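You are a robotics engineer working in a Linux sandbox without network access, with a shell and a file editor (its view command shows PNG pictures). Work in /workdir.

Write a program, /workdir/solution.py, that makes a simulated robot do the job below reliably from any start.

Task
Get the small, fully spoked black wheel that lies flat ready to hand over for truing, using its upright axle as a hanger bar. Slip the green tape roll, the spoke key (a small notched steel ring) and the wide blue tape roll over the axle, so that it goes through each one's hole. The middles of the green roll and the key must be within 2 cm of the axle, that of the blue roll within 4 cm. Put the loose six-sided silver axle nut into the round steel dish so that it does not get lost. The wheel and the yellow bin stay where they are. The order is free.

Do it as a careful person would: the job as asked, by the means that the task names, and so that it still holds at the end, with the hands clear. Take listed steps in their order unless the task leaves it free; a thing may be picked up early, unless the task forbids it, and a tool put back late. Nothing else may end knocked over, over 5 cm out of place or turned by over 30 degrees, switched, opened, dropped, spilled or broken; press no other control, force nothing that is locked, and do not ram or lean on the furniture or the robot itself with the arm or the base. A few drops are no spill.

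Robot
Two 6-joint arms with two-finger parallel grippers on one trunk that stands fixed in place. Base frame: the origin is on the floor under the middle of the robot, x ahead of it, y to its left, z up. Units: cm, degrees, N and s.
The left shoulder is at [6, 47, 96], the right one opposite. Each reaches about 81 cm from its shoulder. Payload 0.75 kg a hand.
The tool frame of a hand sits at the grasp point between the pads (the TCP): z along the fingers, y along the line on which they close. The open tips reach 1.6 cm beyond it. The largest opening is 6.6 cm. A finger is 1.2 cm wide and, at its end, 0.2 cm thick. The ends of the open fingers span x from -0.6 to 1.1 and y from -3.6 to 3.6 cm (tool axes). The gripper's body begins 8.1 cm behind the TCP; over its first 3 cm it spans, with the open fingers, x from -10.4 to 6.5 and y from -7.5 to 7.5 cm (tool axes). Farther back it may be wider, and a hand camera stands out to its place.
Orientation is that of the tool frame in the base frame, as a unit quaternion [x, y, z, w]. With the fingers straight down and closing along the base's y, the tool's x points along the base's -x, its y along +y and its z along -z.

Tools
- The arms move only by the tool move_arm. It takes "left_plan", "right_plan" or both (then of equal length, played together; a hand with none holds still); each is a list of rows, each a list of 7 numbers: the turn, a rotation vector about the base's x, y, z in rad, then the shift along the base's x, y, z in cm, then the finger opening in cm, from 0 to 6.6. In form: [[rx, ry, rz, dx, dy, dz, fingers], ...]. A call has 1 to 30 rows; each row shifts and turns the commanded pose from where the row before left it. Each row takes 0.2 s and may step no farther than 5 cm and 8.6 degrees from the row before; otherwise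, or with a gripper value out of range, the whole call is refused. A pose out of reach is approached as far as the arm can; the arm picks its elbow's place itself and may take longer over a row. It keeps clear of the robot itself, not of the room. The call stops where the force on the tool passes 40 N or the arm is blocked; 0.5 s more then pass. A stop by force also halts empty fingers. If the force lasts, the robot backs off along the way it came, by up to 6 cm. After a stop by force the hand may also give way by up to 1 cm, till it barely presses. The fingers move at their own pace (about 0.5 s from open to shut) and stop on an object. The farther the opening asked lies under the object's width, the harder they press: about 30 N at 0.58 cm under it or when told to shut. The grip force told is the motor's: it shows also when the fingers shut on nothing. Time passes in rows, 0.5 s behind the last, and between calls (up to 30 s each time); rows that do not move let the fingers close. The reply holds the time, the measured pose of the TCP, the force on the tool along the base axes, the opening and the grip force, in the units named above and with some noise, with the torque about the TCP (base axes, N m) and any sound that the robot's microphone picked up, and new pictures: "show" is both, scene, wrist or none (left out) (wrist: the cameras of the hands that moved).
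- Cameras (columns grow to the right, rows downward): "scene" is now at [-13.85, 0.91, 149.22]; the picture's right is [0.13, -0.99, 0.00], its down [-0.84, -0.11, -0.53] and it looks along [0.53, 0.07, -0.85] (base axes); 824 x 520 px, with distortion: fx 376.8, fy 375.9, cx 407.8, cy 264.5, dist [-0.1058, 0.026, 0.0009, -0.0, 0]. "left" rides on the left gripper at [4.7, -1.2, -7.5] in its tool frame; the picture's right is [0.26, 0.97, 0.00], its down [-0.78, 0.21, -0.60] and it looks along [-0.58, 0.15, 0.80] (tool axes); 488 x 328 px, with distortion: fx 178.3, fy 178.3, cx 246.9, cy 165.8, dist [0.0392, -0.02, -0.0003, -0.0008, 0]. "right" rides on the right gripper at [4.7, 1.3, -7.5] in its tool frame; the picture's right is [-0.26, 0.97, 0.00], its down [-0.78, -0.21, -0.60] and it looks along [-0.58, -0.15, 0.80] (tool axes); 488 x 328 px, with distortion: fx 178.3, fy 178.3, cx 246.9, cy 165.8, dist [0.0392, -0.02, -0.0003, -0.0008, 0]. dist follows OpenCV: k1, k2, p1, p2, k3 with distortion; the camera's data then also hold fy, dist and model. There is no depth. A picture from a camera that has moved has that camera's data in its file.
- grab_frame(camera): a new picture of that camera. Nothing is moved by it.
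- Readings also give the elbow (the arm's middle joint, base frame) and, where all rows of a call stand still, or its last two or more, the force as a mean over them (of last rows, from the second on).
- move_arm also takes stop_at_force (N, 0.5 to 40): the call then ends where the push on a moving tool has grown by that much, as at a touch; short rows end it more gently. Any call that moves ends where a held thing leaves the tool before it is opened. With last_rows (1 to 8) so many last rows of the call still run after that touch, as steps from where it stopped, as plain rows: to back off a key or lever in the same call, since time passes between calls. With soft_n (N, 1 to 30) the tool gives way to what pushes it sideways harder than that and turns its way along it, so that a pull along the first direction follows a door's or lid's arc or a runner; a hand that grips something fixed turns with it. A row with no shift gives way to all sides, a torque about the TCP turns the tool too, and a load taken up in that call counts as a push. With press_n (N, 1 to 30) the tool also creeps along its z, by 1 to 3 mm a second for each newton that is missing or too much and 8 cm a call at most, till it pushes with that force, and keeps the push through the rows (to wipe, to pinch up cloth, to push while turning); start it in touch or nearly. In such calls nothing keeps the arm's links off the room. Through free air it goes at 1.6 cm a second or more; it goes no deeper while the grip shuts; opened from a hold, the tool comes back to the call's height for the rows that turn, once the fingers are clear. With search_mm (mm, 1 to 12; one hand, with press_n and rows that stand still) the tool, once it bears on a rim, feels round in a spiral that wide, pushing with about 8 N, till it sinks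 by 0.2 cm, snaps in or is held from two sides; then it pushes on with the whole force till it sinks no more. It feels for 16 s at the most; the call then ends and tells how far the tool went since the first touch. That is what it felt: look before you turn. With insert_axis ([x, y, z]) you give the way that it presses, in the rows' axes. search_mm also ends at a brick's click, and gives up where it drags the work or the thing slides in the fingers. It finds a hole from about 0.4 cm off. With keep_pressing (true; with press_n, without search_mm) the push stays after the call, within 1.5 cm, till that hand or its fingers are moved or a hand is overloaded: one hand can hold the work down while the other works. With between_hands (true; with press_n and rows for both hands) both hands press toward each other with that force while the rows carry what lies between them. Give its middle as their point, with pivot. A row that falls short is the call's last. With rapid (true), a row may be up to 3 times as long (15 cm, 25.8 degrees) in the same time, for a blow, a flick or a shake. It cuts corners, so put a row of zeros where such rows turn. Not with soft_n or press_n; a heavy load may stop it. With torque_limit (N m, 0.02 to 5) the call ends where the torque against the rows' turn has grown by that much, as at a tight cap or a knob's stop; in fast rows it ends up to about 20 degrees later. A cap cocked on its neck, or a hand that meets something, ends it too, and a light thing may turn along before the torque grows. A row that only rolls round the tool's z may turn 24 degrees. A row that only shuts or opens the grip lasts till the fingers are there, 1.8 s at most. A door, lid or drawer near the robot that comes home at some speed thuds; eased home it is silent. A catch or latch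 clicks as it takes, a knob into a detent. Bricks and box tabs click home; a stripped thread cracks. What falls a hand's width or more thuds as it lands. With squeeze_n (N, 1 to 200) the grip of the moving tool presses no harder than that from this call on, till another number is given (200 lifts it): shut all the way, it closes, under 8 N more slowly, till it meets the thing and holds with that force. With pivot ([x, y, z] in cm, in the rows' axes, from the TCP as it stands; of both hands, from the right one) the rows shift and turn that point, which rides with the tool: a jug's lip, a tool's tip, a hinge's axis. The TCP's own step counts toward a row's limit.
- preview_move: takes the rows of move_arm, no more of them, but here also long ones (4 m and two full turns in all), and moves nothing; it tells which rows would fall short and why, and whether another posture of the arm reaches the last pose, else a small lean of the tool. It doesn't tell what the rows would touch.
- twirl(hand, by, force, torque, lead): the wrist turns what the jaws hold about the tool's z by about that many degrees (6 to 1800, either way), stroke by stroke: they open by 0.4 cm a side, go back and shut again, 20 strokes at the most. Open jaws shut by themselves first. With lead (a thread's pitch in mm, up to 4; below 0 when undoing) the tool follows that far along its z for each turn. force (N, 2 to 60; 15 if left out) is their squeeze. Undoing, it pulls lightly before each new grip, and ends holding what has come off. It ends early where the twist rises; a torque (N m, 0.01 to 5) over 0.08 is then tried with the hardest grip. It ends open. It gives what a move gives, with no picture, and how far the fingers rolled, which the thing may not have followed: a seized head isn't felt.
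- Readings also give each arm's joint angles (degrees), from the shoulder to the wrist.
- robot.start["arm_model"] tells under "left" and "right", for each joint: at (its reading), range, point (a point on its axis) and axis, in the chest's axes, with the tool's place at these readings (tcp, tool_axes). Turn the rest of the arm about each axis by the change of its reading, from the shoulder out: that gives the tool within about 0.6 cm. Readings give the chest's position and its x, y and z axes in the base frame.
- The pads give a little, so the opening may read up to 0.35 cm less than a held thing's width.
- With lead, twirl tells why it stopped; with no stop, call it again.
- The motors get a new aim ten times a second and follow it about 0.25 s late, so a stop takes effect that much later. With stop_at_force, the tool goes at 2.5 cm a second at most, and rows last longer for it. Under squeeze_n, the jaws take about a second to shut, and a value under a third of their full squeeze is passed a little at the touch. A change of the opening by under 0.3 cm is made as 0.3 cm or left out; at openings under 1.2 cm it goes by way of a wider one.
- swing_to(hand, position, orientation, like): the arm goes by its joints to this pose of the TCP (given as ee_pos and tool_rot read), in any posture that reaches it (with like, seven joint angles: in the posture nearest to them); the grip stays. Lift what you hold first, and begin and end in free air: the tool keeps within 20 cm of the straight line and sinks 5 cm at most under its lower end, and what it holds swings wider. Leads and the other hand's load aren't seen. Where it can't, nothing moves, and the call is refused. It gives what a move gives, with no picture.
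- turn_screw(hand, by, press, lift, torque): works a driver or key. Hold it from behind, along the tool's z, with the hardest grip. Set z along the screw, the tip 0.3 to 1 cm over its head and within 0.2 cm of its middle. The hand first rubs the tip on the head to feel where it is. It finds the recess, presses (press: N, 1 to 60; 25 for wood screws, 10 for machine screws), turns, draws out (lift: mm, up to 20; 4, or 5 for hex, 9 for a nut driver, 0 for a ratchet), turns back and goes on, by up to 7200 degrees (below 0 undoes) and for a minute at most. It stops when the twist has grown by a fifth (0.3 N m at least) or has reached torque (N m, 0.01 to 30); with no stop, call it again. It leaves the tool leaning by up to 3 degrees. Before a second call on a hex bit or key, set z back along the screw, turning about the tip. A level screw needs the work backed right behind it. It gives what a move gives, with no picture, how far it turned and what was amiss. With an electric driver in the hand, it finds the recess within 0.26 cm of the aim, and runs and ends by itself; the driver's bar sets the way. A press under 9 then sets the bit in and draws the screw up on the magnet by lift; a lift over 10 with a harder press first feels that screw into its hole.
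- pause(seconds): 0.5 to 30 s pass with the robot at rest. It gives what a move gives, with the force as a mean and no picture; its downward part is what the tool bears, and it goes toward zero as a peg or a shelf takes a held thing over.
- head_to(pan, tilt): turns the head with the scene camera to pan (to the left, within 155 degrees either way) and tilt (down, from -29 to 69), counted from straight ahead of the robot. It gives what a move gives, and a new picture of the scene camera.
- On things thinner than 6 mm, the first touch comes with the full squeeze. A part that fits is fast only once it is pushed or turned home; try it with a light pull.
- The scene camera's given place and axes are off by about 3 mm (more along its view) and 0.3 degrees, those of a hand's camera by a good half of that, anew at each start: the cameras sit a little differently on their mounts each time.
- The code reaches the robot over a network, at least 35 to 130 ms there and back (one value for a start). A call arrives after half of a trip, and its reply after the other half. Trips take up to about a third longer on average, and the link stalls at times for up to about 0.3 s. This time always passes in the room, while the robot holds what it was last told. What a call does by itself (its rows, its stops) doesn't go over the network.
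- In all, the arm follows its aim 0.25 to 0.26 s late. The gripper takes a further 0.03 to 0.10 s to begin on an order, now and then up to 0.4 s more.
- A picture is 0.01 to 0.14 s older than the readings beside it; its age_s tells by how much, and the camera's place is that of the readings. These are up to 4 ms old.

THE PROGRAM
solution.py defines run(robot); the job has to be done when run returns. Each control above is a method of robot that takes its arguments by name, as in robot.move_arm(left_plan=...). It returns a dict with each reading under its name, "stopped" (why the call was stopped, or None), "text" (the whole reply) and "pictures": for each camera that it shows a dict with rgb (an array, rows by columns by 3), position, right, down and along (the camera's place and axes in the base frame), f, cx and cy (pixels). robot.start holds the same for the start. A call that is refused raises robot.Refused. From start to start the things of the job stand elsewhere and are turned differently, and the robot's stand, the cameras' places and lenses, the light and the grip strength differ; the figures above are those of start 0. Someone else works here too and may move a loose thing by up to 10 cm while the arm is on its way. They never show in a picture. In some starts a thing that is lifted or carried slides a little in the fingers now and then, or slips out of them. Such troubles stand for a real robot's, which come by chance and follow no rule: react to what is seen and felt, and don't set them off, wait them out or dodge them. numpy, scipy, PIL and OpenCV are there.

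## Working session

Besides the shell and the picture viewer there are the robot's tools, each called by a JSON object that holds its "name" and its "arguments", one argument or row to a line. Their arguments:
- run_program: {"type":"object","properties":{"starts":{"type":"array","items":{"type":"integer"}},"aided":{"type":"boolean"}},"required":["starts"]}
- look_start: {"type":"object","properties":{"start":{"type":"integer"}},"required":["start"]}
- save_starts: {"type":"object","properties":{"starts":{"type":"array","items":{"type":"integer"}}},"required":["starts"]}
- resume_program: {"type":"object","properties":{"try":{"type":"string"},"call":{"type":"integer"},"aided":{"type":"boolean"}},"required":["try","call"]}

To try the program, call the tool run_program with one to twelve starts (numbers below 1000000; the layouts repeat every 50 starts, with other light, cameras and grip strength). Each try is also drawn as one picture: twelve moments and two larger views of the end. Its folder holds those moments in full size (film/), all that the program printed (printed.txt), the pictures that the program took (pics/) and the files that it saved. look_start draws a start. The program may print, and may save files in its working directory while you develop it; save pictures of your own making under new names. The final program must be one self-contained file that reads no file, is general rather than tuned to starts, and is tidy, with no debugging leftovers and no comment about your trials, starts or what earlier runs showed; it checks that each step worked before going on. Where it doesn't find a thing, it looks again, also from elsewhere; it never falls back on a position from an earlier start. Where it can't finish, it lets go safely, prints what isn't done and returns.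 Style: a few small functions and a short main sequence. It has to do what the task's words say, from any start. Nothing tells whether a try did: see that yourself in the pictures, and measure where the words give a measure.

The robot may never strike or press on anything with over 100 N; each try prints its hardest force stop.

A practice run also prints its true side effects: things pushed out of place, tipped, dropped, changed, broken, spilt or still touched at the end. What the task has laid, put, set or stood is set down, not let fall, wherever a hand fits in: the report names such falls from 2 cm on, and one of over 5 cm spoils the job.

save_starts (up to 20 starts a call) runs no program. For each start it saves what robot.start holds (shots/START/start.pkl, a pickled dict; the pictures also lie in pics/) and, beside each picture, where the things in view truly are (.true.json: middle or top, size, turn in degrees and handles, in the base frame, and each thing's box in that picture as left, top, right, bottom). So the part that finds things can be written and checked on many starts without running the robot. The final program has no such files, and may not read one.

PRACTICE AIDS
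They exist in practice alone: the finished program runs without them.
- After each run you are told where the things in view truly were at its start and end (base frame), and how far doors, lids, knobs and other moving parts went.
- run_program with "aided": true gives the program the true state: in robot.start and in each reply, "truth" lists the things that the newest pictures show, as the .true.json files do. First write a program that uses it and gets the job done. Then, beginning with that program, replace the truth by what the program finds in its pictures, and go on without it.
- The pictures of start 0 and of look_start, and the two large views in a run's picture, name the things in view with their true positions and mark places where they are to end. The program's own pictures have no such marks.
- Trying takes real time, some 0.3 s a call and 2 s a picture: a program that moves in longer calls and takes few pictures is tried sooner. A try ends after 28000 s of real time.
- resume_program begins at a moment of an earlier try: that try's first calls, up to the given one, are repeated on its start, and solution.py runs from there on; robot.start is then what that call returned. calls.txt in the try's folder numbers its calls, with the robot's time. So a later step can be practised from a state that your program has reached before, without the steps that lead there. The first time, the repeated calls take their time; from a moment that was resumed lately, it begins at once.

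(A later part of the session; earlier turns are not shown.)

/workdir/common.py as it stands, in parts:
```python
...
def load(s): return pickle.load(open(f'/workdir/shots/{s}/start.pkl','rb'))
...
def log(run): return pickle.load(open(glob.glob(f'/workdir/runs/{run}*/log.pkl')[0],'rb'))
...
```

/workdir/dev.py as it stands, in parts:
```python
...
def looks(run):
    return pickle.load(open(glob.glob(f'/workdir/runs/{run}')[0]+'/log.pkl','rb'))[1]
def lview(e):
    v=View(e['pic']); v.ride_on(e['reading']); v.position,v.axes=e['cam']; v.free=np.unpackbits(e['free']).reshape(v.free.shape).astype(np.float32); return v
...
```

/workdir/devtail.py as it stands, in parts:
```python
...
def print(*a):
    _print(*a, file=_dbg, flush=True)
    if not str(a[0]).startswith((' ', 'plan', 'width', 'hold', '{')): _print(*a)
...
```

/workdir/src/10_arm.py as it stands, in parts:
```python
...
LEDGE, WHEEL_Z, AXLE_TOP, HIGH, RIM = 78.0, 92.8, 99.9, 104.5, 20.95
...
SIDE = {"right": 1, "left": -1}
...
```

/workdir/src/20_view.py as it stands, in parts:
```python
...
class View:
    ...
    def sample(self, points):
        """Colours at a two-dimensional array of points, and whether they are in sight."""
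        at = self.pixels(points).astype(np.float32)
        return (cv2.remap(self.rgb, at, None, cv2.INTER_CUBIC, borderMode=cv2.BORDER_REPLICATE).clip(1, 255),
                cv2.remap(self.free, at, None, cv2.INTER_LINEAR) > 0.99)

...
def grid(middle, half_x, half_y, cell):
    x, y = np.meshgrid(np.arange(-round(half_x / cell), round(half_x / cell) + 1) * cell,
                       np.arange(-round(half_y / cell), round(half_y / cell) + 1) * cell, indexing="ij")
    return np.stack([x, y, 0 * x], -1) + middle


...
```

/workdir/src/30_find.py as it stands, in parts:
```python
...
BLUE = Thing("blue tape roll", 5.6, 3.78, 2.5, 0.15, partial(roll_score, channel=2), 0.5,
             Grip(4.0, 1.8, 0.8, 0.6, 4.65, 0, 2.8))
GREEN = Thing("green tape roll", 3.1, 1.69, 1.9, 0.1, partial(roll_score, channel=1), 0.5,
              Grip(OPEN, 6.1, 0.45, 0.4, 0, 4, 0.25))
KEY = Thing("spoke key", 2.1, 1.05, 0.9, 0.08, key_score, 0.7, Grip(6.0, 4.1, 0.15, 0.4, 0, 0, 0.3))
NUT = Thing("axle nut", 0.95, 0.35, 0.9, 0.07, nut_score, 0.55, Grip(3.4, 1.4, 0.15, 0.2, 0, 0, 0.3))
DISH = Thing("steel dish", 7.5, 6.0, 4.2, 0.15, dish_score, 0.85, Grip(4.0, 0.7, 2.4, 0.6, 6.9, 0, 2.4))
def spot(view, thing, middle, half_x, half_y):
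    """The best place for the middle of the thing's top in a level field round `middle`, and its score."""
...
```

```bash
cd /workdir && cat src/50_room.py src/60_job.py devtail.py
```

```text
# ---------------------------------------------------------------- keeping clear

def lofted(*sections, counts):
    """Points on a body that runs along the tool through rectangles (x0, x1, y0, y1, z)."""
    cuts = [a + t * (np.array(b) - a) for a, b in zip(np.array(sections), sections[1:]) for t in np.linspace(0, 1, counts[2])]
    return np.array([[x, y, c[4], 0] for c in cuts
                     for x in np.linspace(c[0], c[1], counts[0]) for y in np.linspace(c[2], c[3], counts[1])])


FINGER = lofted((-0.05, 0.95, 0, 0.25, 1.6), (-2.65, 2.65, 0.65, 2.7, -5.3), counts=(2, 2, 8))
BODY = np.concatenate([
    lofted((-2, 2.2, -7.5, 7.5, -8.1), (-2, 2, -7.5, 7.5, -10), counts=(2, 9, 2)),
    lofted((4, 6.5, -2.6, 2.6, -7.7), (4, 6.5, -2.6, 2.6, -9.3), counts=(2, 3, 2)),
    lofted((-7, -3, -2.3, 2.3, -8.4), (-11, -3, -2.3, 2.3, -10.3), (-11.6, -3, -2.3, 2.3, -12), counts=(5, 3, 2)),
    [[0, 0, -z, np.interp(z, [14, 16], [2.3, 3.1])] for z in range(11, 24)]])


def outside(*gaps):
    """The distance from a box, given how far a point lies beyond its faces; negative inside."""
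    gaps = np.array(gaps)
    return np.linalg.norm(gaps.clip(0), axis=0) + gaps.max(0).clip(None, 0)


def hull(hand, pose, opening):
    """Balls (x, y, z, radius) that outline the hand; the fingers and what they hold come last."""
    finger = FINGER + [0, opening / 2, 0, 0]
    balls = np.concatenate([BODY, finger, finger * [1, -1, 1, 1]])
    balls[:, :3] = pose[0] + balls[:, :3] @ pose[1].T
    if hand.held:
        rim = pose[0] + pose[1] @ hand.held.top + circle(hand.held.thing.radius, 12)[:, 0]
        balls = np.concatenate([balls, np.c_[rim, np.zeros(12)]])
    return balls


def room(hand, balls, but=None):
    """The least distance of the balls from the wheel, the bin, the ledge, the robot and the loose things."""
    x, y, z, size = np.moveaxis(balls, -1, 0)
    dx, dy = x - hand.wheel()[0], y - hand.wheel()[1]
    r, body = np.hypot(dx, dy), np.arange(x.shape[-1]) < len(BODY)
    gaps = [outside(np.abs(r - RIM + 0.85) - 0.85, np.abs(z - WHEEL_Z) - 1.5),
            outside(r - 19.3, np.abs(z - WHEEL_Z) - 0.2 - 0.19 * (19.3 - r)),
            outside(r - 3, z - AXLE_TOP),
            outside(np.abs(dx) - 11.9, np.abs(dy) - 7.7, z - 90.6),
            outside(x - 17, z - 83.5),
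            outside(np.hypot(x - 6, y - shoulder(hand.side)[1]) - 11, z - 100),
            outside(hand.ledge.back + 1.5 - x, z - 84),
            np.where(body, outside(hand.ledge.front - 0.5 - x, z - LEDGE), 9),
            np.where(body, outside(hand.ledge.front - x, 60 + hand.side * dy, z - LEDGE - 3) + 1, 9)]
    for thing, top in hand.places.items():
        if top is not None and thing != but:
            r = np.hypot(x - top[0], y - top[1])
            gaps.append(outside(r - thing.radius, thing.hole - r, z - top[2]))
    return (np.min(gaps, 0) - size).min()


def raised(pose, by):
    return pose[0] + by * UP, pose[1]


def way_out(hand, pose, grip=None, but=None):
    """Up and back as far as the grip asks, and on to where the hand can rise past the wheel.

    Gives that pose and the least room on the way."""
    opening, back, lift = (grip.opening, grip.back, grip.lift) if grip else (hand.width, 0, 0.0)
    backward = -pose[1][:, 2] * [1, 1, 0] / np.linalg.norm(pose[1][:2, 2])
    shifts = np.r_[np.linspace(0, lift, 3)[:, None] * UP, lift * UP + np.arange(1, 26)[:, None] * backward]
    balls = hull(hand, pose, opening) + np.c_[shifts, 0 * shifts[:, 0]][:, None]
    beside = np.linalg.norm((balls[..., :3] - hand.wheel())[..., :2], axis=-1) - balls[..., 3]
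    free = ((beside > RIM + 1.5) | (balls[..., 2] > WHEEL_Z)).all(1)
    free[:2 + back], free[-1] = False, True
    return (pose[0] + shifts[free.argmax()], pose[1]), room(hand, balls[:free.argmax() + 1], but)


def ease(hand, pose):
    """By how many degrees the joints stay inside their handy ranges; negative if they cannot."""
    q = inverse(hand.side, *pose)
    if q is None:
        return -99.0
    return min((q - [-80, -70, 45, -10, 15, -160]).min(), ([110, 62, 160, 150, 120, 160] - q).min())


def best_way(hand, ways, pose_of, grip, but=None):
    """Of the ways (heading, slant, ...) to a pose, the one that suits the hand best, and the room that it leaves."""
    def worth(way):
        pose = pose_of(way)
        gate, space = way_out(hand, pose, grip, but)
        joints = min(ease(hand, p) for p in (pose, gate, raised(gate, HIGH - gate[0][2])))
        return (joints >= 0, min(space, 1.2) + 0.3 * min(space, 2.5) + 0.02 * min(joints, 15)
                - 0.002 * abs(hand.side * way[0] - 60) - 0.01 * abs(way[1] - 37), way, space)
    reachable, _, way, space = max(map(worth, ways))
    if not reachable:
        raise Trouble("the place is out of reach")
    return way, space


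def travel(hand, goal, opening=None):
    """Go to a pose in free air: out from under the wheel, up as far as needed, across and down."""
    gate, _ = way_out(hand, hand.pose())
    for height in (85, 90, 98, HIGH):
        top = max(height, gate[0][2], goal[0][2])
        start, end = raised(gate, top - gate[0][2]), raised(goal, top - goal[0][2])
        if room(hand, np.array([hull(hand, pose, opening or hand.width) for pose in steps(start, end, 2, 5)])) > 1.3:
            break
    for pose, pace in ((gate, SLOW), (start, FAST), (end, FAST), (goal, FAST)):
        if len(steps(hand.pose(), pose, 0.5, 2)) > 1:
            hand.follow(pose, pace)
        if pose is start and opening:
            hand.opening = opening
    if abs(hand.width - (opening or hand.width)) > 0.3:
        hand.grip(opening)


# ---------------------------------------------------------------- taking and setting down

# What a hand holds: the middle of its top and its normal in the tool's axes, and the pose and slant it was taken at.
Held = namedtuple("Held", "thing top normal origin slant")
HEADINGS = np.arange(0, 136, 5)
# Where the hand looks from: its place from the wheel's middle (forward, outward), its height, heading and slant.
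STATIONS = [(-3, 38, 97, 60, 40), (-3, 10, 106, 60, 42), (-2, 30, 90, 75, 40), (0, 52, 95, 70, 38), (4, 28, 87, 90, 45),
            (-10, 25, 87, 55, 45), (4, 42, 90, 60, 38), (-8, 44, 90, 75, 38), (3, 64, 93, 60, 38), (-8, 60, 93, 60, 38)]
PARKED = -3, 38, 108, 60, 40


def station(hand, forward_by, outward_by, height, heading, slant):
    return np.r_[hand.wheel()[:2] + [forward_by, -hand.side * outward_by], height], slanted(hand.side * heading, slant)


def apart(a, b):
    return np.linalg.norm((a - b)[:2])


def search(hand, thing):
    """Look from one station after the other till the hand knows its errors and the places of its things."""
    for where in STATIONS:
        missing = {other for other, place in hand.places.items() if place is None} - {hand.held and hand.held.thing}
        if hand.matched and hand.stations > 2 and not missing:
            return
        travel(hand, station(hand, *where), None if hand.held else OPEN)
        hand.look()
        hand.stations += 1
    if not hand.matched or hand.places[thing] is None:
        raise Trouble(f"the {thing.name} is not in sight")


def watch(hand, thing, must_show=True):
    """Look again on the way to a thing, and make sure that it is still there."""
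    before = hand.places[thing]
    hand.look()
    if must_show and thing not in hand.in_sight:
        hand.places[thing] = None
    if hand.places[thing] is None or apart(hand.places[thing], before) > 1.2:
        raise Trouble(f"the {thing.name} is not where it was")


def over_axle(hand, slant):
    """The pose over the axle, at this slant, that is handiest for the arm."""
    poses = (station(hand, 0, 0, 102, heading, slant) for heading in range(40, 80, 5))
    return max(poses, key=partial(ease, hand))


def grasp_pose(hand, thing, way, up=0.0, back=0.0):
    (heading, slant, aside), grip = way, thing.grip
    axes = slanted(heading, slant)
    tips = hand.places[thing] + (grip.ahead - back) * level(heading) + aside * level(heading + 90)
    return tips + (grip.above + up - thing.height) * UP - axes @ TIP, axes


def plan(hand, thing):
    """The heading, slant and side to take a thing from, and the room that this leaves."""
    slants = [slant for slant in range(31, 52, 2) if thing not in HUNG or ease(hand, over_axle(hand, slant)) > 8]
    ways = product(hand.side * HEADINGS, slants + [15, 23] * (thing == NUT), {thing.grip.aside, -thing.grip.aside})
    return best_way(hand, ways, partial(grasp_pose, hand, thing), thing.grip, thing)


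def let_go(hand, opening, lift):
    hand.held = None
    hand.grip(opening)
    hand.follow(raised(hand.pose(), lift), SLOW)


def pick(hand, thing, way):
    """Take a thing off the ledge, correcting the way by a picture at each stage."""
    grip, pose = thing.grip, partial(grasp_pose, hand, thing, way)

    def gate():
        return way_out(hand, pose(), grip, thing)[0]

    print("plan", thing.name, way, round(way_out(hand, pose(), grip, thing)[1], 2), gate()[0] - pose()[0])
    if way_out(hand, pose(), grip, thing)[1] < -0.6:
        raise Trouble(f"there is no room for the hand at the {thing.name}")
    travel(hand, raised(gate(), max(86 - gate()[0][2], 3)), OPEN)
    watch(hand, thing, thing == DISH)
    hand.opening = grip.opening
    hand.follow(raised(gate(), 1.5), 1.0)
    watch(hand, thing, False)
    hand.follow(gate(), 0.5)
    if apart(gate()[0], pose()[0]) > 4.5:
        hand.follow(pose(grip.lift, 4), SLOW)
    watch(hand, thing, thing != DISH)
    if grip.back:
        hand.settle(pose(grip.lift, 3.5), 0.1)
    hand.follow(pose(grip.lift), 0.5)
    watch(hand, thing, thing != DISH)
    hand.follow(pose(), 0.5)
    hand.settle(pose(), 0.15)
    hand.grip(0.0)
    print("width", hand.width, hand.pose()[0] - pose()[0])
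    tcp, axes = hand.pose()
    hand.held = Held(thing, axes.T @ (hand.places[thing] - tcp), axes.T @ UP, (tcp, axes), way[1])
    hand.places[thing] = None
    if not hand.holds():
        raise Trouble(f"the fingers missed the {thing.name}")
    hand.follow(raised(hand.pose(), 0.35), 0.3)


def set_down(hand, pose, grip):
    """Bring what the hand holds to a pose, let go and rise."""
    gate = way_out(hand, pose, grip)[0]
    travel(hand, raised(gate, 3))
    for goal, pace in ((gate, 1.0), (raised(pose, grip.lift), SLOW), (pose, 0.5)):
        hand.follow(goal, pace)
    let_go(hand, grip.opening, grip.lift)


def put_back(hand):
    set_down(hand, raised(hand.held.origin, 0.7), hand.held.thing.grip)


# ---------------------------------------------------------------- the rings

# For each ring: the height of its underside when it is let go, of its top at rest, and how far off the axle it may be.
HUNG = {BLUE: (96.3, 98.15, 3.0), GREEN: (97.9, 98.8, 1.4), KEY: (99.0, 99.7, 1.2)}


def measure_hold(hand):
    """Look where the held ring sits in the fingers and where the axle is. If the ring does not show, put it back."""
    view, thing = hand.look(), hand.held.thing
    tcp, axes = hand.pose()
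    sunk = [0] if thing == KEY else [0, 0.6, 1.2, 1.8]
    top, score = max((spot(view, thing, tcp + axes @ hand.held.top - by * UP, 2, 2) for by in sunk), key=lambda find: find[1])
    found = (top, UP) if thing == KEY else fit_core(view, thing, top, axes @ hand.held.normal, [0.3, 0.3, 0.3, 0.08, 0.08])
    print("hold", round(score, 2), found and (axes.T @ (found[0] - tcp) - hand.held.top, found[1]))
    if score < 0.7 * thing.sure or not found:
        put_back(hand)
        raise Trouble(f"the {thing.name} sat badly in the fingers")
    hand.held = hand.held._replace(top=axes.T @ (found[0] - tcp), normal=axes.T @ found[1])
    return found[0]


def slip_over_axle(hand):
    """Lower the held ring round the axle and let go just over where it comes to rest."""
    thing, axes = hand.held.thing, over_axle(hand, hand.held.slant)[1]

    def pose_at(underside):
        return np.r_[hand.wheel()[:2], underside + thing.height] - axes @ hand.held.top, axes

    travel(hand, pose_at(AXLE_TOP + 3))
    for underside in (AXLE_TOP + 1.5, AXLE_TOP + 0.6):
        measure_hold(hand)
        if not hand.sees_rim:
            raise Trouble("the wheel's rim is not in sight")
        hand.follow(pose_at(underside), 0.5)
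    hand.settle(pose_at(AXLE_TOP + 0.6), 0.15)
    hand.follow(pose_at(HUNG[thing][0]), 0.3)
    print("hold at rest", hand.pose()[0] - pose_at(HUNG[thing][0])[0])
    if apart(measure_hold(hand), hand.wheel()) > thing.hole - 0.3 or hand.pose()[0][2] > pose_at(AXLE_TOP - 0.3)[0][2]:
        raise Trouble(f"the {thing.name} did not go over the axle")
    let_go(hand, min(OPEN, hand.width + 1.2), 106 - hand.pose()[0][2])


def hangs(hand, ring):
    """Whether a look from above shows the ring round the axle."""
    _, height, limit = HUNG[ring]
    for where in ((-1, 0, 106, 55, 40), (-2, 2, 108, 65, 44)):
        travel(hand, station(hand, *where), OPEN)
        top, score = spot(hand.look(), ring, np.r_[hand.wheel()[:2], height], 5, 5)
        print("hold: hangs", ring.name, top - hand.wheel(), round(score, 2))
        if score > 0.8 * ring.sure and apart(top, hand.wheel()) < limit:
            return True
    return False


def hang(hand, ring):
    if not hand.held:
        search(hand, ring)
        pick(hand, ring, plan(hand, ring)[0])
    slip_over_axle(hand)
    if not hangs(hand, ring):
        raise Trouble(f"the {ring.name} is not seen on the axle")
    del hand.places[ring]


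# ---------------------------------------------------------------- the nut and its dish

def slide_dish(hand, goal):
    """Pinch the dish's wall and slide it over the ledge, noting where it stood at first."""
    way = hand.dish_home[1] if hand.dish_home else plan(hand, DISH)[0]
    pick(hand, DISH, way)
    tcp, axes = hand.pose()
    top = tcp + axes @ hand.held.top
    hand.dish_home = hand.dish_home or (top, way)
    hand.follow((tcp + (goal - top) * [1, 1, 0], axes), SLOW)
    hand.look()
    let_go(hand, DISH.grip.opening, DISH.grip.lift)
    search(hand, DISH)


def lower_into_dish(hand):
    """Set the held nut down on the floor of the dish."""
    def pose_of(way):
        heading, slant, ahead = way
        axes = slanted(heading, slant)
        return np.r_[hand.places[DISH][:2], DISH_FLOOR + 0.45] + ahead * level(heading) - axes @ TIP, axes

    search(hand, DISH)
    grip = NUT.grip._replace(lift=5.5)
    way, space = best_way(hand, product(hand.side * HEADINGS, (20, 25, 30, 35), (-3, 0, 2)), pose_of, grip)
    print("plan dish", way, round(space, 2))
    travel(hand, raised(way_out(hand, pose_of(way), grip)[0], 4))
    watch(hand, DISH)
    set_down(hand, pose_of(way), grip)
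    hand.grip(OPEN)
    hand.look()


def in_dish(hand):
    search(hand, NUT)
    search(hand, DISH)
    return apart(hand.places[NUT], hand.places[DISH]) < DISH.radius


def stow(hand, nut):
    if not hand.held:
        if in_dish(hand):
            return
        way, space = plan(hand, nut)
        if space < 0.4 and hand.places[DISH][1] < hand.wheel()[1] + 38:
            slide_dish(hand, np.r_[hand.places[DISH][0], hand.wheel()[1] + 45, 0])
            way = plan(hand, nut)[0]
        pick(hand, nut, way)
    lower_into_dish(hand)
    if not in_dish(hand):
        raise Trouble("the nut is not in the dish")


def bring_back(hand, dish):
    """Return the dish to its place if it had to make way."""
    if hand.dish_home:
        search(hand, dish)
        if apart(hand.places[dish], hand.dish_home[0]) > 2:
            slide_dish(hand, hand.dish_home[0])
        if apart(hand.places[dish], hand.dish_home[0]) > 2:
            raise Trouble("the dish is not back in its place")


# ---------------------------------------------------------------- the job

def set_up(robot):
    """Clear the head camera's view, map the ledge and bring both hands to their own side of the wheel."""
    hands = Hand(robot, "left", (NUT, DISH)), Hand(robot, "right", HUNG)
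    for hand in hands:
        hand.play(steps(hand.command, (np.array([27, -52.0 * hand.side, 114]), turn(1, 180)), 4, 8), 1)
    for pan, tilt in ((0, 48), (8, 42), (-8, 54)):
        view = View(robot.head_to(pan=pan, tilt=tilt)["pictures"]["scene"])
        wheel = find_wheel(view)
        if wheel is not None:
            ledge = Ledge(view, wheel)
            for hand in hands:
                hand.ledge = ledge
                hand.swing(*station(hand, *PARKED))
            return hands
    raise Trouble("the wheel is not in sight")


def attempt(step, hand, thing):
    """Do a step, beginning again after any trouble. Tells whether it worked."""
    for _ in range(8):
        try:
            if hand.held and (hand.held.thing == DISH or not hand.holds()):
                let_go(hand, hand.held.thing.grip.opening, hand.held.thing.grip.lift)
            step(hand, thing)
            return True
        except (Trouble, hand.robot.Refused) as trouble:
            print(f"again: {trouble}")
    return False


def run(robot):
    left, right = set_up(robot)
    for step, hand, thing in ((hang, right, BLUE), (hang, right, GREEN), (hang, right, KEY), (stow, left, NUT), (bring_back, left, DISH))[FROM:]:
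        if not attempt(step, hand, thing):
            print("NOT DONE", thing.name)
            return
        if thing in (KEY, DISH):
            travel(hand, station(hand, *PARKED))
FROM = 3


# ======== development only
import pickle
np.set_printoptions(suppress=True, precision=2, linewidth=200)
_LOG = []
_dbg, _print = open('dbg.txt', 'w'), print
def print(*a):
    _print(*a, file=_dbg, flush=True)
    if not str(a[0]).startswith((' ', 'plan', 'width', 'hold', '{')): _print(*a)
_SHORT = {'front axle nut': 'nut', 'insulating tape': 'green', 'masking tape': 'blue', 'parts bin': 'bin', 'small laced wheel': 'wheel', 'spoke key': 'key', 'steel parts dish': 'dish'}
_look, _run = Hand.look, run
def _dev_look(self, *a, **k):
    v = _look(self, *a, **k)
    T = {_SHORT[t['name']]: t for t in self.reply.get('truth', []) if t['name'] in _SHORT}
    p, R = self.pose()
    _LOG.append(dict(hand=self.hand, q=self.q, reading=self.reading, width=self.width, pic=self.reply['pictures'][self.hand], truth=T, pose=(p, R), error=self.error,
                     shift=self.shift, wheel=self.wheel(), cam=(v.position, v.axes), free=np.packbits(v.free > .5), front=self.ledge.front, back=self.ledge.back,
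                     held=self.held and (self.held.thing.name, self.held.top, self.held.normal), places={t.name: x for t, x in self.places.items()}))
    print(f"  look {len(_LOG)-1} {self.hand[0]} t={self.reply['time_s']:.0f} tcp-W", p - self.wheel() * [1, 1, 0], 'w', self.width, 'F', round(np.linalg.norm(self.reply[self.hand + '_ft_force'])), 'ledge', getattr(self, 'dbg2', None), 'rim', getattr(self, 'dbg3', None),
          {t.name.split()[-1 if t in (KEY, NUT, DISH) else 0]: (self.places[t] - self.wheel() * [1, 1, 0]).round(1).tolist() for t in self.in_sight})
    if self.held and self.held.thing != NUT:
        print('       held est', p + R @ (self.held.top - self.held.normal * self.held.thing.height / 2) - self.wheel() * [1, 1, 0])
    if T:
        W = np.array(T['wheel']['centre']) * [1, 1, 0] if 'wheel' in T else _dev_look.W
        _dev_look.W = W
        print('       true', 'W', W[:2], {n: ((np.array(t['centre']) - W).round(1).tolist(), t['tilt'], t['yaw']) for n, t in T.items() if n not in ('wheel', 'bin') and (n in ('nut', 'dish')) == (self.hand == 'left')})
    return v
Hand.look = _dev_look
class _Spy:
    def __init__(s, r): s.r = r; s.n = 0
    def __getattr__(s, k):
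        f = getattr(s.r, k)
        if not callable(f) or k == 'Refused': return f
        def g(**a):
            o = f(**a); s.n += 1
            if k == 'head_to': _LOG0.append(o['pictures']['scene'])
            if o.get('stopped') or 'sound' in o.get('text', '').lower() or o.get('sounds'): print('  !! call', s.n, o.get('stopped'), '|', [l for l in o['text'].splitlines() if 'sound' in l.lower() or 'heard' in l.lower()])
            return o
        return g
_LOG0 = []
def run(robot):
    for t in robot.start.get('truth', []):
        if t['name'] == 'small laced wheel': _dev_look.W = np.array(t['centre']) * [1, 1, 0]
    try:
        _run(_Spy(robot))
    finally:
        pickle.dump((_LOG0, _LOG), open('log.pkl', 'wb'))
```

```bash
cd /workdir && ls runs | tail -30 && grep -v "^       " runs/013_start24/dbg.txt | cut -c1-220 | head -120
```

```text
007_start71
007_start9
008_start1
008_start4
009_start1
009_start4
010_start1
010_start4
011_start0
011_start2
011_start3
011_start5
011_start6
011_start7
011_start8
011_start9
012_start10
012_start13
012_start16
012_start17
012_start18
012_start21
012_start22
012_start24
012_start27
012_start28
012_start30
012_start36
013_start24
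013_start36
  look 0 l t=13 tcp-W [-3.53 38.01 96.24] w 6.61 F 6 ledge (78, 76, 1.26, 0.02) rim None {'dish': [-2.6, 26.1, 82.2]}
  look 1 l t=19 tcp-W [ -2.8   10.33 106.09] w 6.61 F 15 ledge (15, 15, 0.15, 0.03) rim 80 {'nut': [5.6, 12.2, 78.9]}
  look 2 l t=25 tcp-W [-2.06 29.93 90.08] w 6.61 F 6 ledge (45, 43, 0.34, 0.04) rim None {'dish': [-2.5, 25.9, 82.2]}
plan steel dish (np.int64(-65), 37, 6.9) 5.27 [0.  0.  2.4]
  look 3 l t=29 tcp-W [ 3.54 29.09 87.  ] w 6.61 F 6 ledge (32, 31, 0.04, 0.03) rim None {'nut': [5.5, 12.3, 78.9]}
again: the steel dish is not where it was
  look 4 l t=34 tcp-W [-3.12 38.02 96.92] w 6.61 F 12 ledge (76, 70, 0.11, 0.03) rim None {'nut': [5.6, 12.3, 78.9], 'dish': [-2.7, 26.0, 82.2]}
plan steel dish (np.int64(-65), 37, 6.9) 5.27 [0.  0.  2.4]
  look 5 l t=39 tcp-W [ 3.28 29.1  86.89] w 6.61 F 5 ledge (32, 31, 0.07, 0.03) rim None {'nut': [5.4, 12.3, 78.9]}
again: the steel dish is not where it was
  look 6 l t=44 tcp-W [-2.99 37.92 97.03] w 6.61 F 13 ledge (76, 71, 0.04, 0.03) rim None {'nut': [5.5, 12.3, 78.9], 'dish': [-2.7, 26.1, 82.2]}
plan steel dish (np.int64(-65), 37, 6.9) 5.27 [0.  0.  2.4]
  look 7 l t=50 tcp-W [ 3.44 29.14 86.92] w 6.61 F 6 ledge (34, 33, 0.03, 0.03) rim None {'nut': [5.5, 12.3, 78.9]}
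again: the steel dish is not where it was
  look 8 l t=54 tcp-W [-3.14 37.99 96.97] w 6.61 F 13 ledge (77, 71, 0.04, 0.03) rim None {'nut': [5.5, 12.4, 78.9], 'dish': [-2.7, 26.1, 82.2]}
plan steel dish (np.int64(-65), 37, 6.9) 5.27 [0.  0.  2.4]
  look 9 l t=60 tcp-W [ 3.29 29.25 86.99] w 6.61 F 6 ledge (36, 32, 0.04, 0.03) rim None {'nut': [5.5, 12.3, 78.9]}
again: the steel dish is not where it was
  look 10 l t=64 tcp-W [-2.96 37.97 96.93] w 6.61 F 13 ledge (75, 71, 0.04, 0.03) rim None {'nut': [5.5, 12.3, 78.9], 'dish': [-2.7, 26.1, 82.2]}
plan steel dish (np.int64(-65), 37, 6.9) 5.27 [0.  0.  2.4]
  look 11 l t=70 tcp-W [ 3.32 29.36 87.07] w 6.61 F 5 ledge (34, 33, 0.05, 0.03) rim None {'nut': [5.5, 12.4, 78.9], 'dish': [-2.7, 25.7, 82.2]}
  look 12 l t=72 tcp-W [ 3.35 29.11 85.51] w 3.99 F 5 ledge (18, 17, 0.04, 0.05) rim None {}
  look 13 l t=75 tcp-W [ 3.41 29.03 84.  ] w 3.99 F 6 ledge (14, 12, 0.07, 0.06) rim None {'dish': [-3.0, 26.2, 82.2]}
  look 14 l t=77 tcp-W [ 3.14 29.36 84.02] w 3.99 F 14 ledge (12, 11, 0.04, 0.04) rim None {'dish': [-2.6, 25.8, 82.2]}
width 0.8 [ 0.12  0.02 -0.04]
  look 15 l t=90 tcp-W [ 3.71 47.92 82.51] w 0.65 F 15 ledge (7, 6, 0.09, 0.04) rim None {}
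  look 16 l t=98 tcp-W [-2.92 38.05 97.07] w 6.61 F 12 ledge (48, 42, 0.1, 0.03) rim None {'nut': [5.5, 12.3, 78.9], 'dish': [-1.2, 43.1, 82.2]}
plan axle nut (np.int64(-100), 41, 0) 0.14 [ 1.91 10.83  0.3 ]
  look 17 l t=104 tcp-W [ 7.47 23.86 85.88] w 6.61 F 5 ledge (11, 10, 0.1, 0.06) rim None {'nut': [5.5, 12.3, 78.9]}
  look 18 l t=107 tcp-W [ 7.45 23.88 81.02] w 3.38 F 6 ledge (12, 8, 0.12, 0.11) rim None {}
  look 19 l t=112 tcp-W [ 6.42 16.97 79.5 ] w 3.38 F 11 ledge (3, 0, 0) rim None {'nut': [5.5, 12.3, 78.9]}
  look 20 l t=116 tcp-W [ 5.91 13.05 79.57] w 3.38 F 12 ledge (3, 0, 0) rim None {'nut': [5.5, 12.3, 78.9]}
width 1.22 [0.04 0.01 0.06]
plan dish (np.int64(-60), 25, 2) 2.26
  look 21 l t=129 tcp-W [-0.69 41.87 90.78] w 1.22 F 14 ledge (36, 32, 0.14, 0.05) rim None {'dish': [-1.1, 43.2, 82.2]}
  look 22 l t=143 tcp-W [-0.02 41.98 86.72] w 6.61 F 8 ledge (45, 42, 0.12, 0.03) rim None {'nut': [-0.2, 41.5, 78.9], 'dish': [-1.1, 43.1, 82.2]}
plan steel dish (np.int64(-65), 37, 6.9) 3.27 [0.  0.  2.4]
  look 23 l t=146 tcp-W [ 5.01 46.41 87.04] w 6.61 F 11 ledge (50, 47, 0.07, 0.04) rim None {'dish': [-1.2, 42.9, 82.2]}
  look 24 l t=149 tcp-W [ 4.84 46.23 85.48] w 3.99 F 6 ledge (29, 24, 0.06, 0.04) rim None {'dish': [-1.2, 43.0, 82.2]}
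  look 25 l t=151 tcp-W [ 4.81 46.26 83.96] w 3.99 F 5 ledge (20, 16, 0.08, 0.07) rim None {'dish': [-1.2, 43.0, 82.2]}
  look 26 l t=154 tcp-W [ 5.03 46.27 84.12] w 3.99 F 12 ledge (25, 21, 0.07, 0.07) rim None {'dish': [-1.2, 43.0, 82.2]}
width 0.8 [0.01 0.03 0.03]
  look 27 l t=166 tcp-W [ 3.75 29.2  82.13] w 0.68 F 14 ledge (0, 0, 0) rim None {'nut': [-2.1, 23.5, 78.9]}
  look 28 l t=174 tcp-W [-3.08 37.82 97.04] w 6.57 F 12 ledge (77, 70, 0.11, 0.03) rim None {'nut': [-1.3, 23.8, 78.9], 'dish': [-2.4, 26.1, 82.2]}
```

```bash
cd /workdir && cat dev.py show.py common.py; grep -h "again" runs/011*/printed.txt runs/012*/printed.txt | sort | uniq -c
```

```text
from common import *
np.set_printoptions(suppress=True,precision=2,linewidth=200)
for f in sorted(glob.glob('/workdir/src/*.py')): exec(compile(open(f).read(),f,'exec'))
DATA=sorted(glob.glob('/workdir/runs/00[67]_start*'))
def data(d):
    L=pickle.load(open(d+'/log.pkl','rb'))
    sc=[e for t,e in L if t=='scene'][0]; pics=[e for t,e in L if t=='pic']
    T={NAMES.get(t['name'],t['name']):np.array(t['centre']) for t in sc['truth']}
    for e in pics: e['T']={**T,**{NAMES.get(t['name'],t['name']):np.array(t['centre']) for t in e['truth']}}
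    return sc,pics,T
def handview(e,err=0):
    v=View(e['pic']); v.ride_on(e['reading'],e['width']); v.put(forward(SIDE[e['hand']],e['q']+err)); return v
class Fake:
    def __init__(s): s.start=load(0)
def replay(d):
    sc,pics,T=data(d); sv=View(sc['pic']); ledge=Ledge(sv,find_wheel(sv)); H={h:Hand(Fake(),h,()) for h in SIDE}
    for e in pics:
        a=H[e['hand']]; a.ledge=ledge; a.q,a.reading,a.width=e['q'],e['reading'],e['width']; a.before=a.pose(); a.wb=a.wheel(); a.dbg=None
        yield a,e,a.study(e['pic'])
def looks(run):
    return pickle.load(open(glob.glob(f'/workdir/runs/{run}')[0]+'/log.pkl','rb'))[1]
def lview(e):
    v=View(e['pic']); v.ride_on(e['reading']); v.position,v.axes=e['cam']; v.free=np.unpackbits(e['free']).reshape(v.free.shape).astype(np.float32); return v
def draw(e):
    v=lview(e); im=(v.rgb*(.6+.4*v.free[...,None])*1.15).clip(0,255).astype(np.uint8).copy(); W=e['wheel']
    for P in (W+circle(RIM_EDGE,60)[:,0]-UP,np.r_[W[:2],AXLE_TOP]+circle(.45,8)[:,0]):
        for p in v.pixels(P): cv2.circle(im,tuple(p.round().astype(int)),0,(255,0,0),1)
    return im
def relook(run,things=False):
    S,L=pickle.load(open(glob.glob(f'/workdir/runs/{run}')[0]+'/log.pkl','rb'))
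    sv=View(S[-1]); ledge=Ledge(sv,find_wheel(sv)); H={'left':Hand(Fake(),'left',(NUT,DISH)),'right':Hand(Fake(),'right',(BLUE,GREEN,KEY))}
    TH={t.name:t for t in (BLUE,GREEN,KEY,NUT,DISH)}
    for e in L:
        a=H[e['hand']]; a.ledge=ledge; a.q,a.reading,a.width=e['q'],e['reading'],e['width']
        a.held=e['held'] and Held(TH[e['held'][0]],e['held'][1],e['held'][2],0,0)
        yield a,e,a.study(e['pic'])
from dev import *
import sys
ims=[]
for a in sys.argv[1:]:
    r,ks=a.split(':'); r=r.replace('.','_start'); L=looks(r.zfill(len(r)+3-len(r.split('_')[0])))
    for k in ks.split(','):
        for i in (range(int(k.split('-')[0]),min(len(L),int(k.split('-')[1])+1)) if '-' in k[1:] else [int(k)]):
            im=draw(L[i]); cv2.putText(im,f'{r} {i}',(4,14),0,.45,(255,255,0)); ims.append(im)
sheet(ims,3 if len(ims)!=4 else 2,'a')
import json,pickle,glob,os,numpy as np,cv2
NAMES={'front axle nut':'nut','insulating tape':'green','masking tape':'blue','parts bin':'bin','small laced wheel':'wheel','spoke key':'key','steel parts dish':'dish'}
def load(s): return pickle.load(open(f'/workdir/shots/{s}/start.pkl','rb'))
def truth(s):
    th={}
    for c in ('scene','left','right'):
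        for t in json.load(open(f'/workdir/shots/{s}/pics/000_{c}.true.json'))['things']: th[NAMES.get(t['name'],t['name'])]=t
    return th
from scipy.spatial.transform import Rotation as Rot
def K(p): return np.array([[p['f'],0,p['cx']],[0,p.get('fy',p['f']),p['cy']],[0,0,1.]])
def RC(p): return np.array([p['right'],p['down'],p['along']])
def proj(p,P):
    P=(np.atleast_2d(P)-p['position'])@RC(p).T
    return cv2.projectPoints(P.astype(float),np.zeros(3),np.zeros(3),K(p),np.array(p['dist'],float))[0][:,0]
def ray(p,uv):
    n=cv2.undistortPoints(np.atleast_2d(uv).astype(float)[:,None],K(p),np.array(p['dist'],float))[:,0]
    return np.c_[n,np.ones(len(n))]@RC(p)
def log(run): return pickle.load(open(glob.glob(f'/workdir/runs/{run}*/log.pkl')[0],'rb'))
def sheet(ims,cols,name):
    h=max(i.shape[0] for i in ims); w=max(i.shape[1] for i in ims)
    out=np.zeros((h*((len(ims)+cols-1)//cols),w*cols,3),np.uint8)
    for k,i in enumerate(ims): out[k//cols*h:k//cols*h+i.shape[0],k%cols*w:k%cols*w+i.shape[1]]=i
    cv2.imwrite('/workdir/v/'+name+'.png',out[...,::-1])
def ortho(p,x0,x1,y0,y1,res,z=78.):
    X,Y=np.meshgrid(np.arange(x1,x0,-res),np.arange(y1,y0,-res),indexing='ij')
    P=np.stack([X,Y,np.full_like(X,z)],-1).reshape(-1,3)
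    C=(P-p['position'])@RC(p).T; ok=(C[:,2]>1)&(np.hypot(C[:,0],C[:,1])<1.7*C[:,2])
    n=C[:,:2]/np.maximum(C[:,2:],1); r2=(n**2).sum(1); k=p['dist']
    s=1+k[0]*r2+k[1]*r2**2+k[4]*r2**3
    u=n[:,0]*s+2*k[2]*n[:,0]*n[:,1]+k[3]*(r2+2*n[:,0]**2); v=n[:,1]*s+k[2]*(r2+2*n[:,1]**2)+2*k[3]*n[:,0]*n[:,1]
    u=np.where(ok,u*p['f']+p['cx'],-9).reshape(X.shape).astype(np.float32); v=(v*p['fy']+p['cy']).reshape(X.shape).astype(np.float32)
    return cv2.remap(p['rgb'],u,v,cv2.INTER_CUBIC)
      3 again: right arm stopped: stopped in row 4 (right hand): the held thing left the tool; the commanded pose is now the measured one
     12 again: the axle nut is not in sight
      6 again: the axle nut is not where it was
      6 again: the blue tape roll is not where it was
      1 again: the green tape roll is not where it was
      1 again: the green tape roll sat badly in the fingers
      2 again: the spoke key is not where it was
      1 again: the wheel's rim is not in sight
```

```bash
cd /workdir && python3 show.py 13.24:2,3,11-15,23,27 && python3 - <<'E'
from dev import *
L=looks('013_start24')
for i in (0,2,3,5,11,12,13,14,15,23,24,25,26,27):
    e=L[i]; v=lview(e)
    d=e['truth'].get('dish')
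    if d is None: print(i,'no truth'); continue
    c=np.r_[d['centre'][:2],82.2]
    top,s=spot(v,DISH,c,3,3)
    print(i,(top-c).round(2),round(s,2), (e['wheel'][:2]-np.array(e['truth'].get('wheel',{'centre':[0,0]})['centre'][:2])).round(2))
E
```

```text
0 [-0.66  0.39  0.  ] 1.25 [-0.29  0.47]
2 [-0.44  0.36  0.  ] 1.27 [-0.09  0.67]
3 [-0.36  0.14  0.  ] 0.79 [-0.05  0.7 ]
5 [-0.47  0.3   0.  ] 0.76 [0.07 0.68]
11 [-0.3   0.15  0.  ] 0.89 [0.07 0.67]
12 [0.04 0.38 0.  ] 0.79 [0.07 0.67]
13 [-0.41  0.31  0.  ] 0.89 [0.06 0.66]
14 [-0.36  0.24  0.  ] 0.91 [0.05 0.66]
15 [-0.39 -0.06  0.  ] 1.2 [0.09 0.68]
23 [-0.43  0.26  0.  ] 1.0 [0.12 0.72]
24 [-0.41  0.31  0.  ] 1.08 [0.12 0.72]
25 [-0.34  0.33  0.  ] 1.03 [0.13 0.73]
26 [-0.34  0.33  0.  ] 1.01 [0.13 0.73]
27 [-0.32  1.08  0.  ] 1.33 [0.13 0.73]
```

View /workdir/v/a.png

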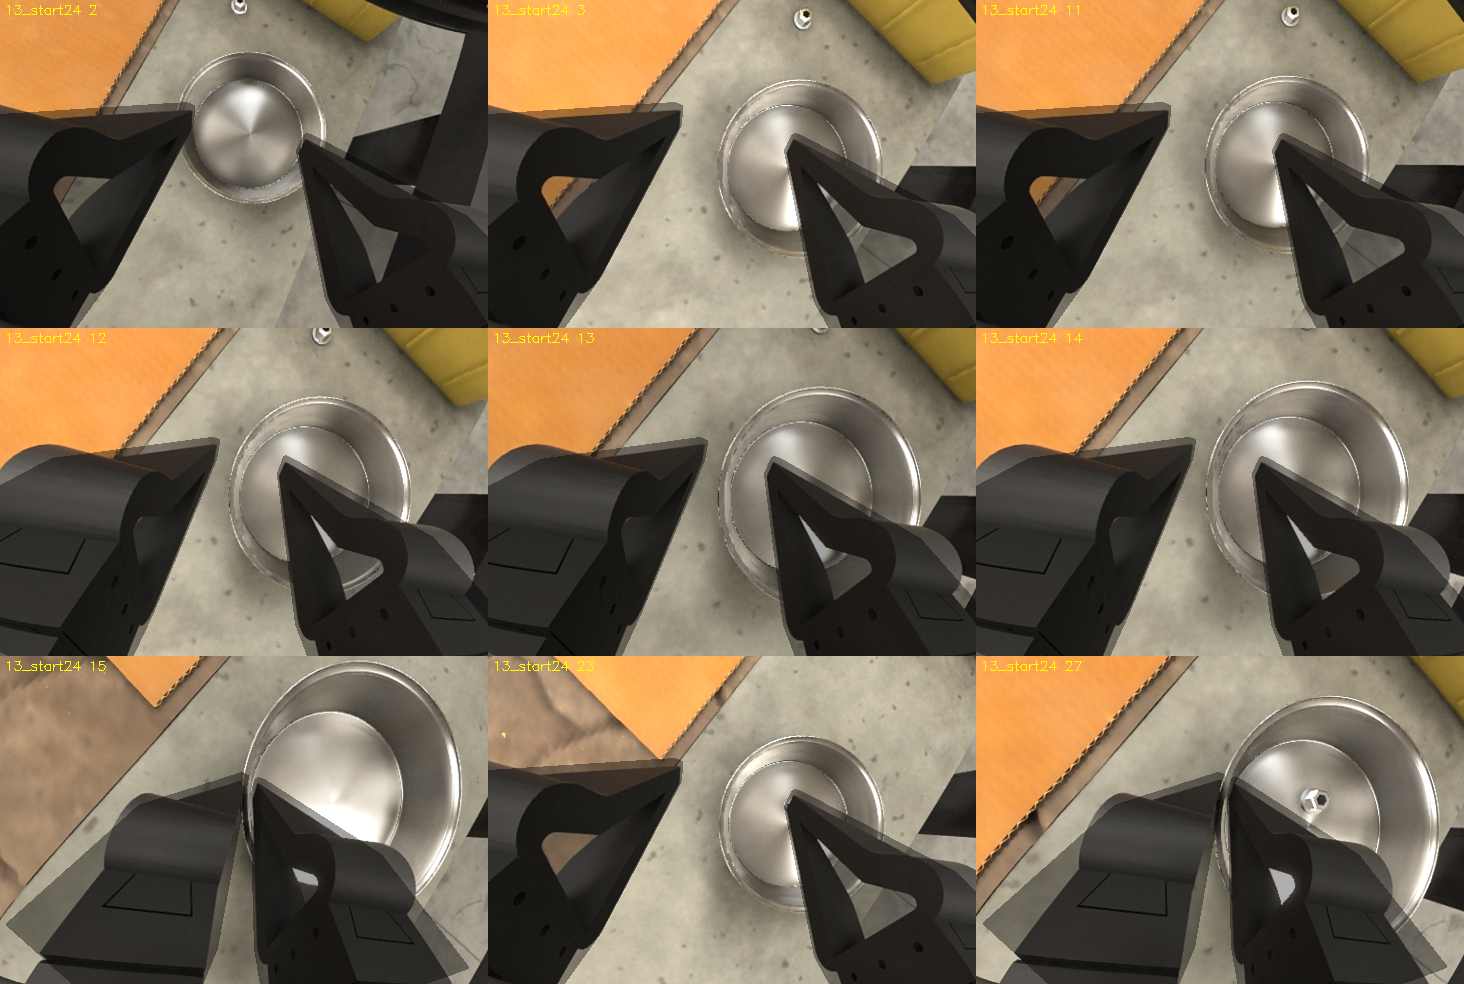

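```bash
cd /workdir && cat > t_stat.py <<'E'
from dev import *
import sys
TH={'blue':BLUE,'green':GREEN,'key':KEY,'nut':NUT,'dish':DISH}
out=[]
for d in sorted(sum((glob.glob(f'/workdir/runs/{p}') for p in sys.argv[2:]),[])):
    L=pickle.load(open(d+'/log.pkl','rb'))[1]; last={}; W=None
    for e in L:
        if 'wheel' in e['truth']: W=np.array(e['truth']['wheel']['centre'])
    for i,e in enumerate(L):
        v=lview(e); side=SIDE[e['hand']]; off=np.r_[(e['wheel']-W)[:2],0]
        for n in (('nut','dish') if side<0 else ('blue','green','key')):
            t=TH[n]
            if t.name not in e['places']: continue
            held=e['held'] and e['held'][0]==t.name
            if held: continue
            middle=np.array([(e['front']+e['back'])/2,e['wheel'][1]-43*side,LEDGE+t.height])
            rim=round((t.radius+1)/t.cell)
            P=grid(middle,(e['back']-e['front'])/2+1+rim*t.cell,36+rim*t.cell,t.cell)
            rgb,seen=v.sample(P)
            if seen.sum()<50: continue
            sc=t.score(rgb,seen.astype(np.float32),t.cell,t)[rim:-rim,rim:-rim]; P=P[rim:-rim,rim:-rim]
            tr=e['truth'].get(n); tp=None; dist=np.full(sc.shape,99.)
            if tr: last[n]=tr
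            if n in last:
                c=np.array(last[n]['centre'])+off; dist=np.hypot(P[...,0]-c[0],P[...,1]-c[1])
            if tr and tr['centre'][2]<83 and (dist<.7).any(): tp=sc[dist<.7].max()
            far=np.where(dist>2.5,sc,-9); k=np.unravel_index(far.argmax(),far.shape)
            out.append(dict(run=d.split('/')[-1],i=i,n=n,tp=tp,fp=far[k],fpat=(P[k]-e['wheel']*[1,1,0]).round(1),tcp=(e['pose'][0]-e['wheel']*[1,1,0]).round(1),c=None if not tr else (c-e['wheel']*[1,1,0]).round(1),w=e['width'],held=e['held'] and e['held'][0]))
pickle.dump(out,open(sys.argv[1],'wb'))
E
(time python3 t_stat.py s1.pkl '011*' '013*' ) 2>&1 | tail -3 & (time python3 t_stat.py s2.pkl '012*') 2>&1 | tail -3; wait
python3 - <<'E'
import pickle,numpy as np
np.set_printoptions(suppress=True,precision=2,linewidth=200)
o=pickle.load(open('/workdir/s1.pkl','rb'))+pickle.load(open('/workdir/s2.pkl','rb'))
for n in ('blue','green','key','nut','dish'):
    a=[x for x in o if x['n']==n]
    tp=np.array([x['tp'] for x in a if x['tp'] is not None]); fp=np.array([x['fp'] for x in a])
    print(n,len(a),'tp pct',np.percentile(tp,[5,10,20,30,50,70,90]),'fp pct',np.percentile(fp,[50,90,97,99,100]))
    for x in sorted(a,key=lambda x:-x['fp'])[:6]: print('   ',x['run'],x['i'],round(x['fp'],2),x['fpat'],'tcp',x['tcp'],'c',x['c'],x['tp'])
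E
```

```text
real	1m3.576s
user	1m1.045s
sys	0m1.882s
real	1m39.073s
user	1m36.695s
sys	0m3.836s
blue 184 tp pct [0.01 0.33 0.62 0.86 0.91 0.93 0.94] fp pct [0.19 0.2  0.21 0.22 0.58]
    012_start17 1 0.58 [ -8.5 -34.3  80.5] tcp [ -2.5 -10.3 106.4] c [ -8.3 -36.9  79.2] 0.2835024948488377
    012_start13 1 0.23 [  4.  -33.7  80.5] tcp [ -2.8 -10.4 105.9] c [  3.9 -36.3  79.2] 0.26637866758194134
    012_start18 5 0.22 [  6.3 -47.   80.5] tcp [ -3.4 -45.7  82.8] c [  4.1 -56.5  79.2] 0.30360177850209974
    011_start0 1 0.22 [  1.8 -40.4  80.5] tcp [ -2.7 -10.6 106.2] c [ -7.5 -41.8  79.2] 0.5184217239609687
    011_start8 1 0.21 [  1.7 -40.3  80.5] tcp [ -3.  -10.4 105.9] c [ -7.7 -41.7  79.2] 0.5137850545499565
    012_start17 13 0.21 [10.8 -7.9 80.5] tcp [  0.1  -0.7 105.8] c [ 0.6 -0.7 96.9] None
green 343 tp pct [0.   0.   0.01 0.45 0.85 0.9  0.94] fp pct [0.18 0.23 0.25 0.32 0.4 ]
    012_start17 9 0.4 [ -8.9 -21.   79.9] tcp [  4.6  -1.7 104.6] c [ -7.1 -22.7  78.9] -0.3158578330956711
    012_start10 5 0.33 [ -8.6 -16.3  79.9] tcp [ -7.2 -35.9  82.8] c [ -9.6 -13.3  78.9] 0.13200392605966266
    012_start10 6 0.32 [ -8.6 -16.3  79.9] tcp [ -7.2 -35.9  82.8] c [ -9.6 -13.3  78.9] 0.15782071689773688
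    012_start27 3 0.32 [ -3.5 -17.4  79.9] tcp [ -7.7 -35.5  86. ] c [ -3.7 -14.9  78.9] 4.187430805312653e-09
    012_start24 6 0.32 [ -3.  -38.2  79.9] tcp [ -3.9 -53.5  83. ] c [ -3.7 -35.8  78.9] 0.12537515779662756
    012_start24 5 0.31 [ -3.  -38.2  79.9] tcp [ -3.9 -53.4  82.9] c [ -3.7 -35.8  78.9] 0.14803735672764767
key 510 tp pct [0.   0.   0.   0.   0.   0.89 1.19] fp pct [0.48 0.56 0.59 0.62 0.64]
    012_start18 24 0.64 [  4.4 -23.7  78.9] tcp [-0.2 -0.8 99.4] c [  1.4 -24.   78.4] 0.8647992355277457
    011_start3 15 0.63 [ -6.5 -28.1  78.9] tcp [ -0.3  -0.2 103.1] c [ -2.9 -28.3  78.4] 1.004336818949845
    012_start13 18 0.63 [ -8.2 -11.1  78.9] tcp [ -0.2  -0.5 103.2] c [  4.5 -15.2  78.4] 0.44343277745754217
    012_start27 17 0.62 [ -8.9 -10.8  78.9] tcp [-0.4 -1.  99.1] c [  2.5 -24.6  78.4] 0.23564689145670373
    012_start30 12 0.62 [-10.2 -13.2  78.9] tcp [ -0.1  -0.1 105.8] c [ 10.2 -11.8  78.4] 3.7871074857399346e-08
    012_start22 26 0.62 [ 4.  -9.7 78.9] tcp [  0.1  -0.1 105.9] c [ 0.4 -0.5 99.3] None
nut 372 tp pct [-0.02 -0.    0.    0.    0.    1.32  1.85] fp pct [0.24 0.36 0.44 0.47 0.67]
    013_start24 27 0.67 [12.1 36.4 78.9] tcp [ 3.8 29.2 82.1] c [-1.  24.6 80. ] 0.26219111478655055
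    013_start36 21 0.64 [12.2 36.4 78.9] tcp [ 5.7 30.7 82.8] c [ 1.5 25.8 80.2] -0.0
    012_start28 28 0.52 [-3.2 20.9 78.9] tcp [ -3.1  10.3 105.6] c [ 5.1 15.5 78.4] 0.2775408244910009
    013_start24 19 0.49 [12.3 14.5 78.9] tcp [ 6.4 17.  79.5] c [ 5.7 12.5 78.4] 1.2583267158842508
    012_start17 35 0.47 [12.  36.7 78.9] tcp [ 4.8 35.  81.2] c [ 5.7 34.7 78.4] 1.806543093193333
    012_start28 32 0.46 [11.9 15.5 78.9] tcp [ 5.1 20.7 79.7] c [ 5.1 15.5 78.4] 1.3369059926699043
dish 388 tp pct [0.   0.   0.   0.   0.87 1.19 1.37] fp pct [0.63 0.86 0.93 0.96 1.06]
    012_start21 28 1.06 [ 0.3 55.  82.2] tcp [-4.3 37.6 96.3] c [ 0.2 59.  80.1] 1.1460821516943032
    012_start24 33 1.0 [-0.  18.4 82.2] tcp [ 6.  13.5 80. ] c [ 0.1 15.6 81.4] 1.1008095522816257
    011_start7 33 0.99 [ 0.8 67.2 82.2] tcp [-0.  52.3 95.2] c [-1.4 68.5 80.1] 1.4532460374318132
    012_start24 42 0.97 [-0.7 19.  82.2] tcp [ 5.6 16.9 80.7] c [ 2.3 19.1 81.2] 0.6262483886366687
    012_start10 30 0.96 [ 6.2 63.7 82.2] tcp [ 0.1 52.  95.1] c [ 5.5 67.  80.1] 1.372234495612942
    012_start36 96 0.95 [-6.3 14.5 82.2] tcp [ -3.1   9.9 106.1] c [-0.7 23.9 80.1] 0.5314629873564176
```

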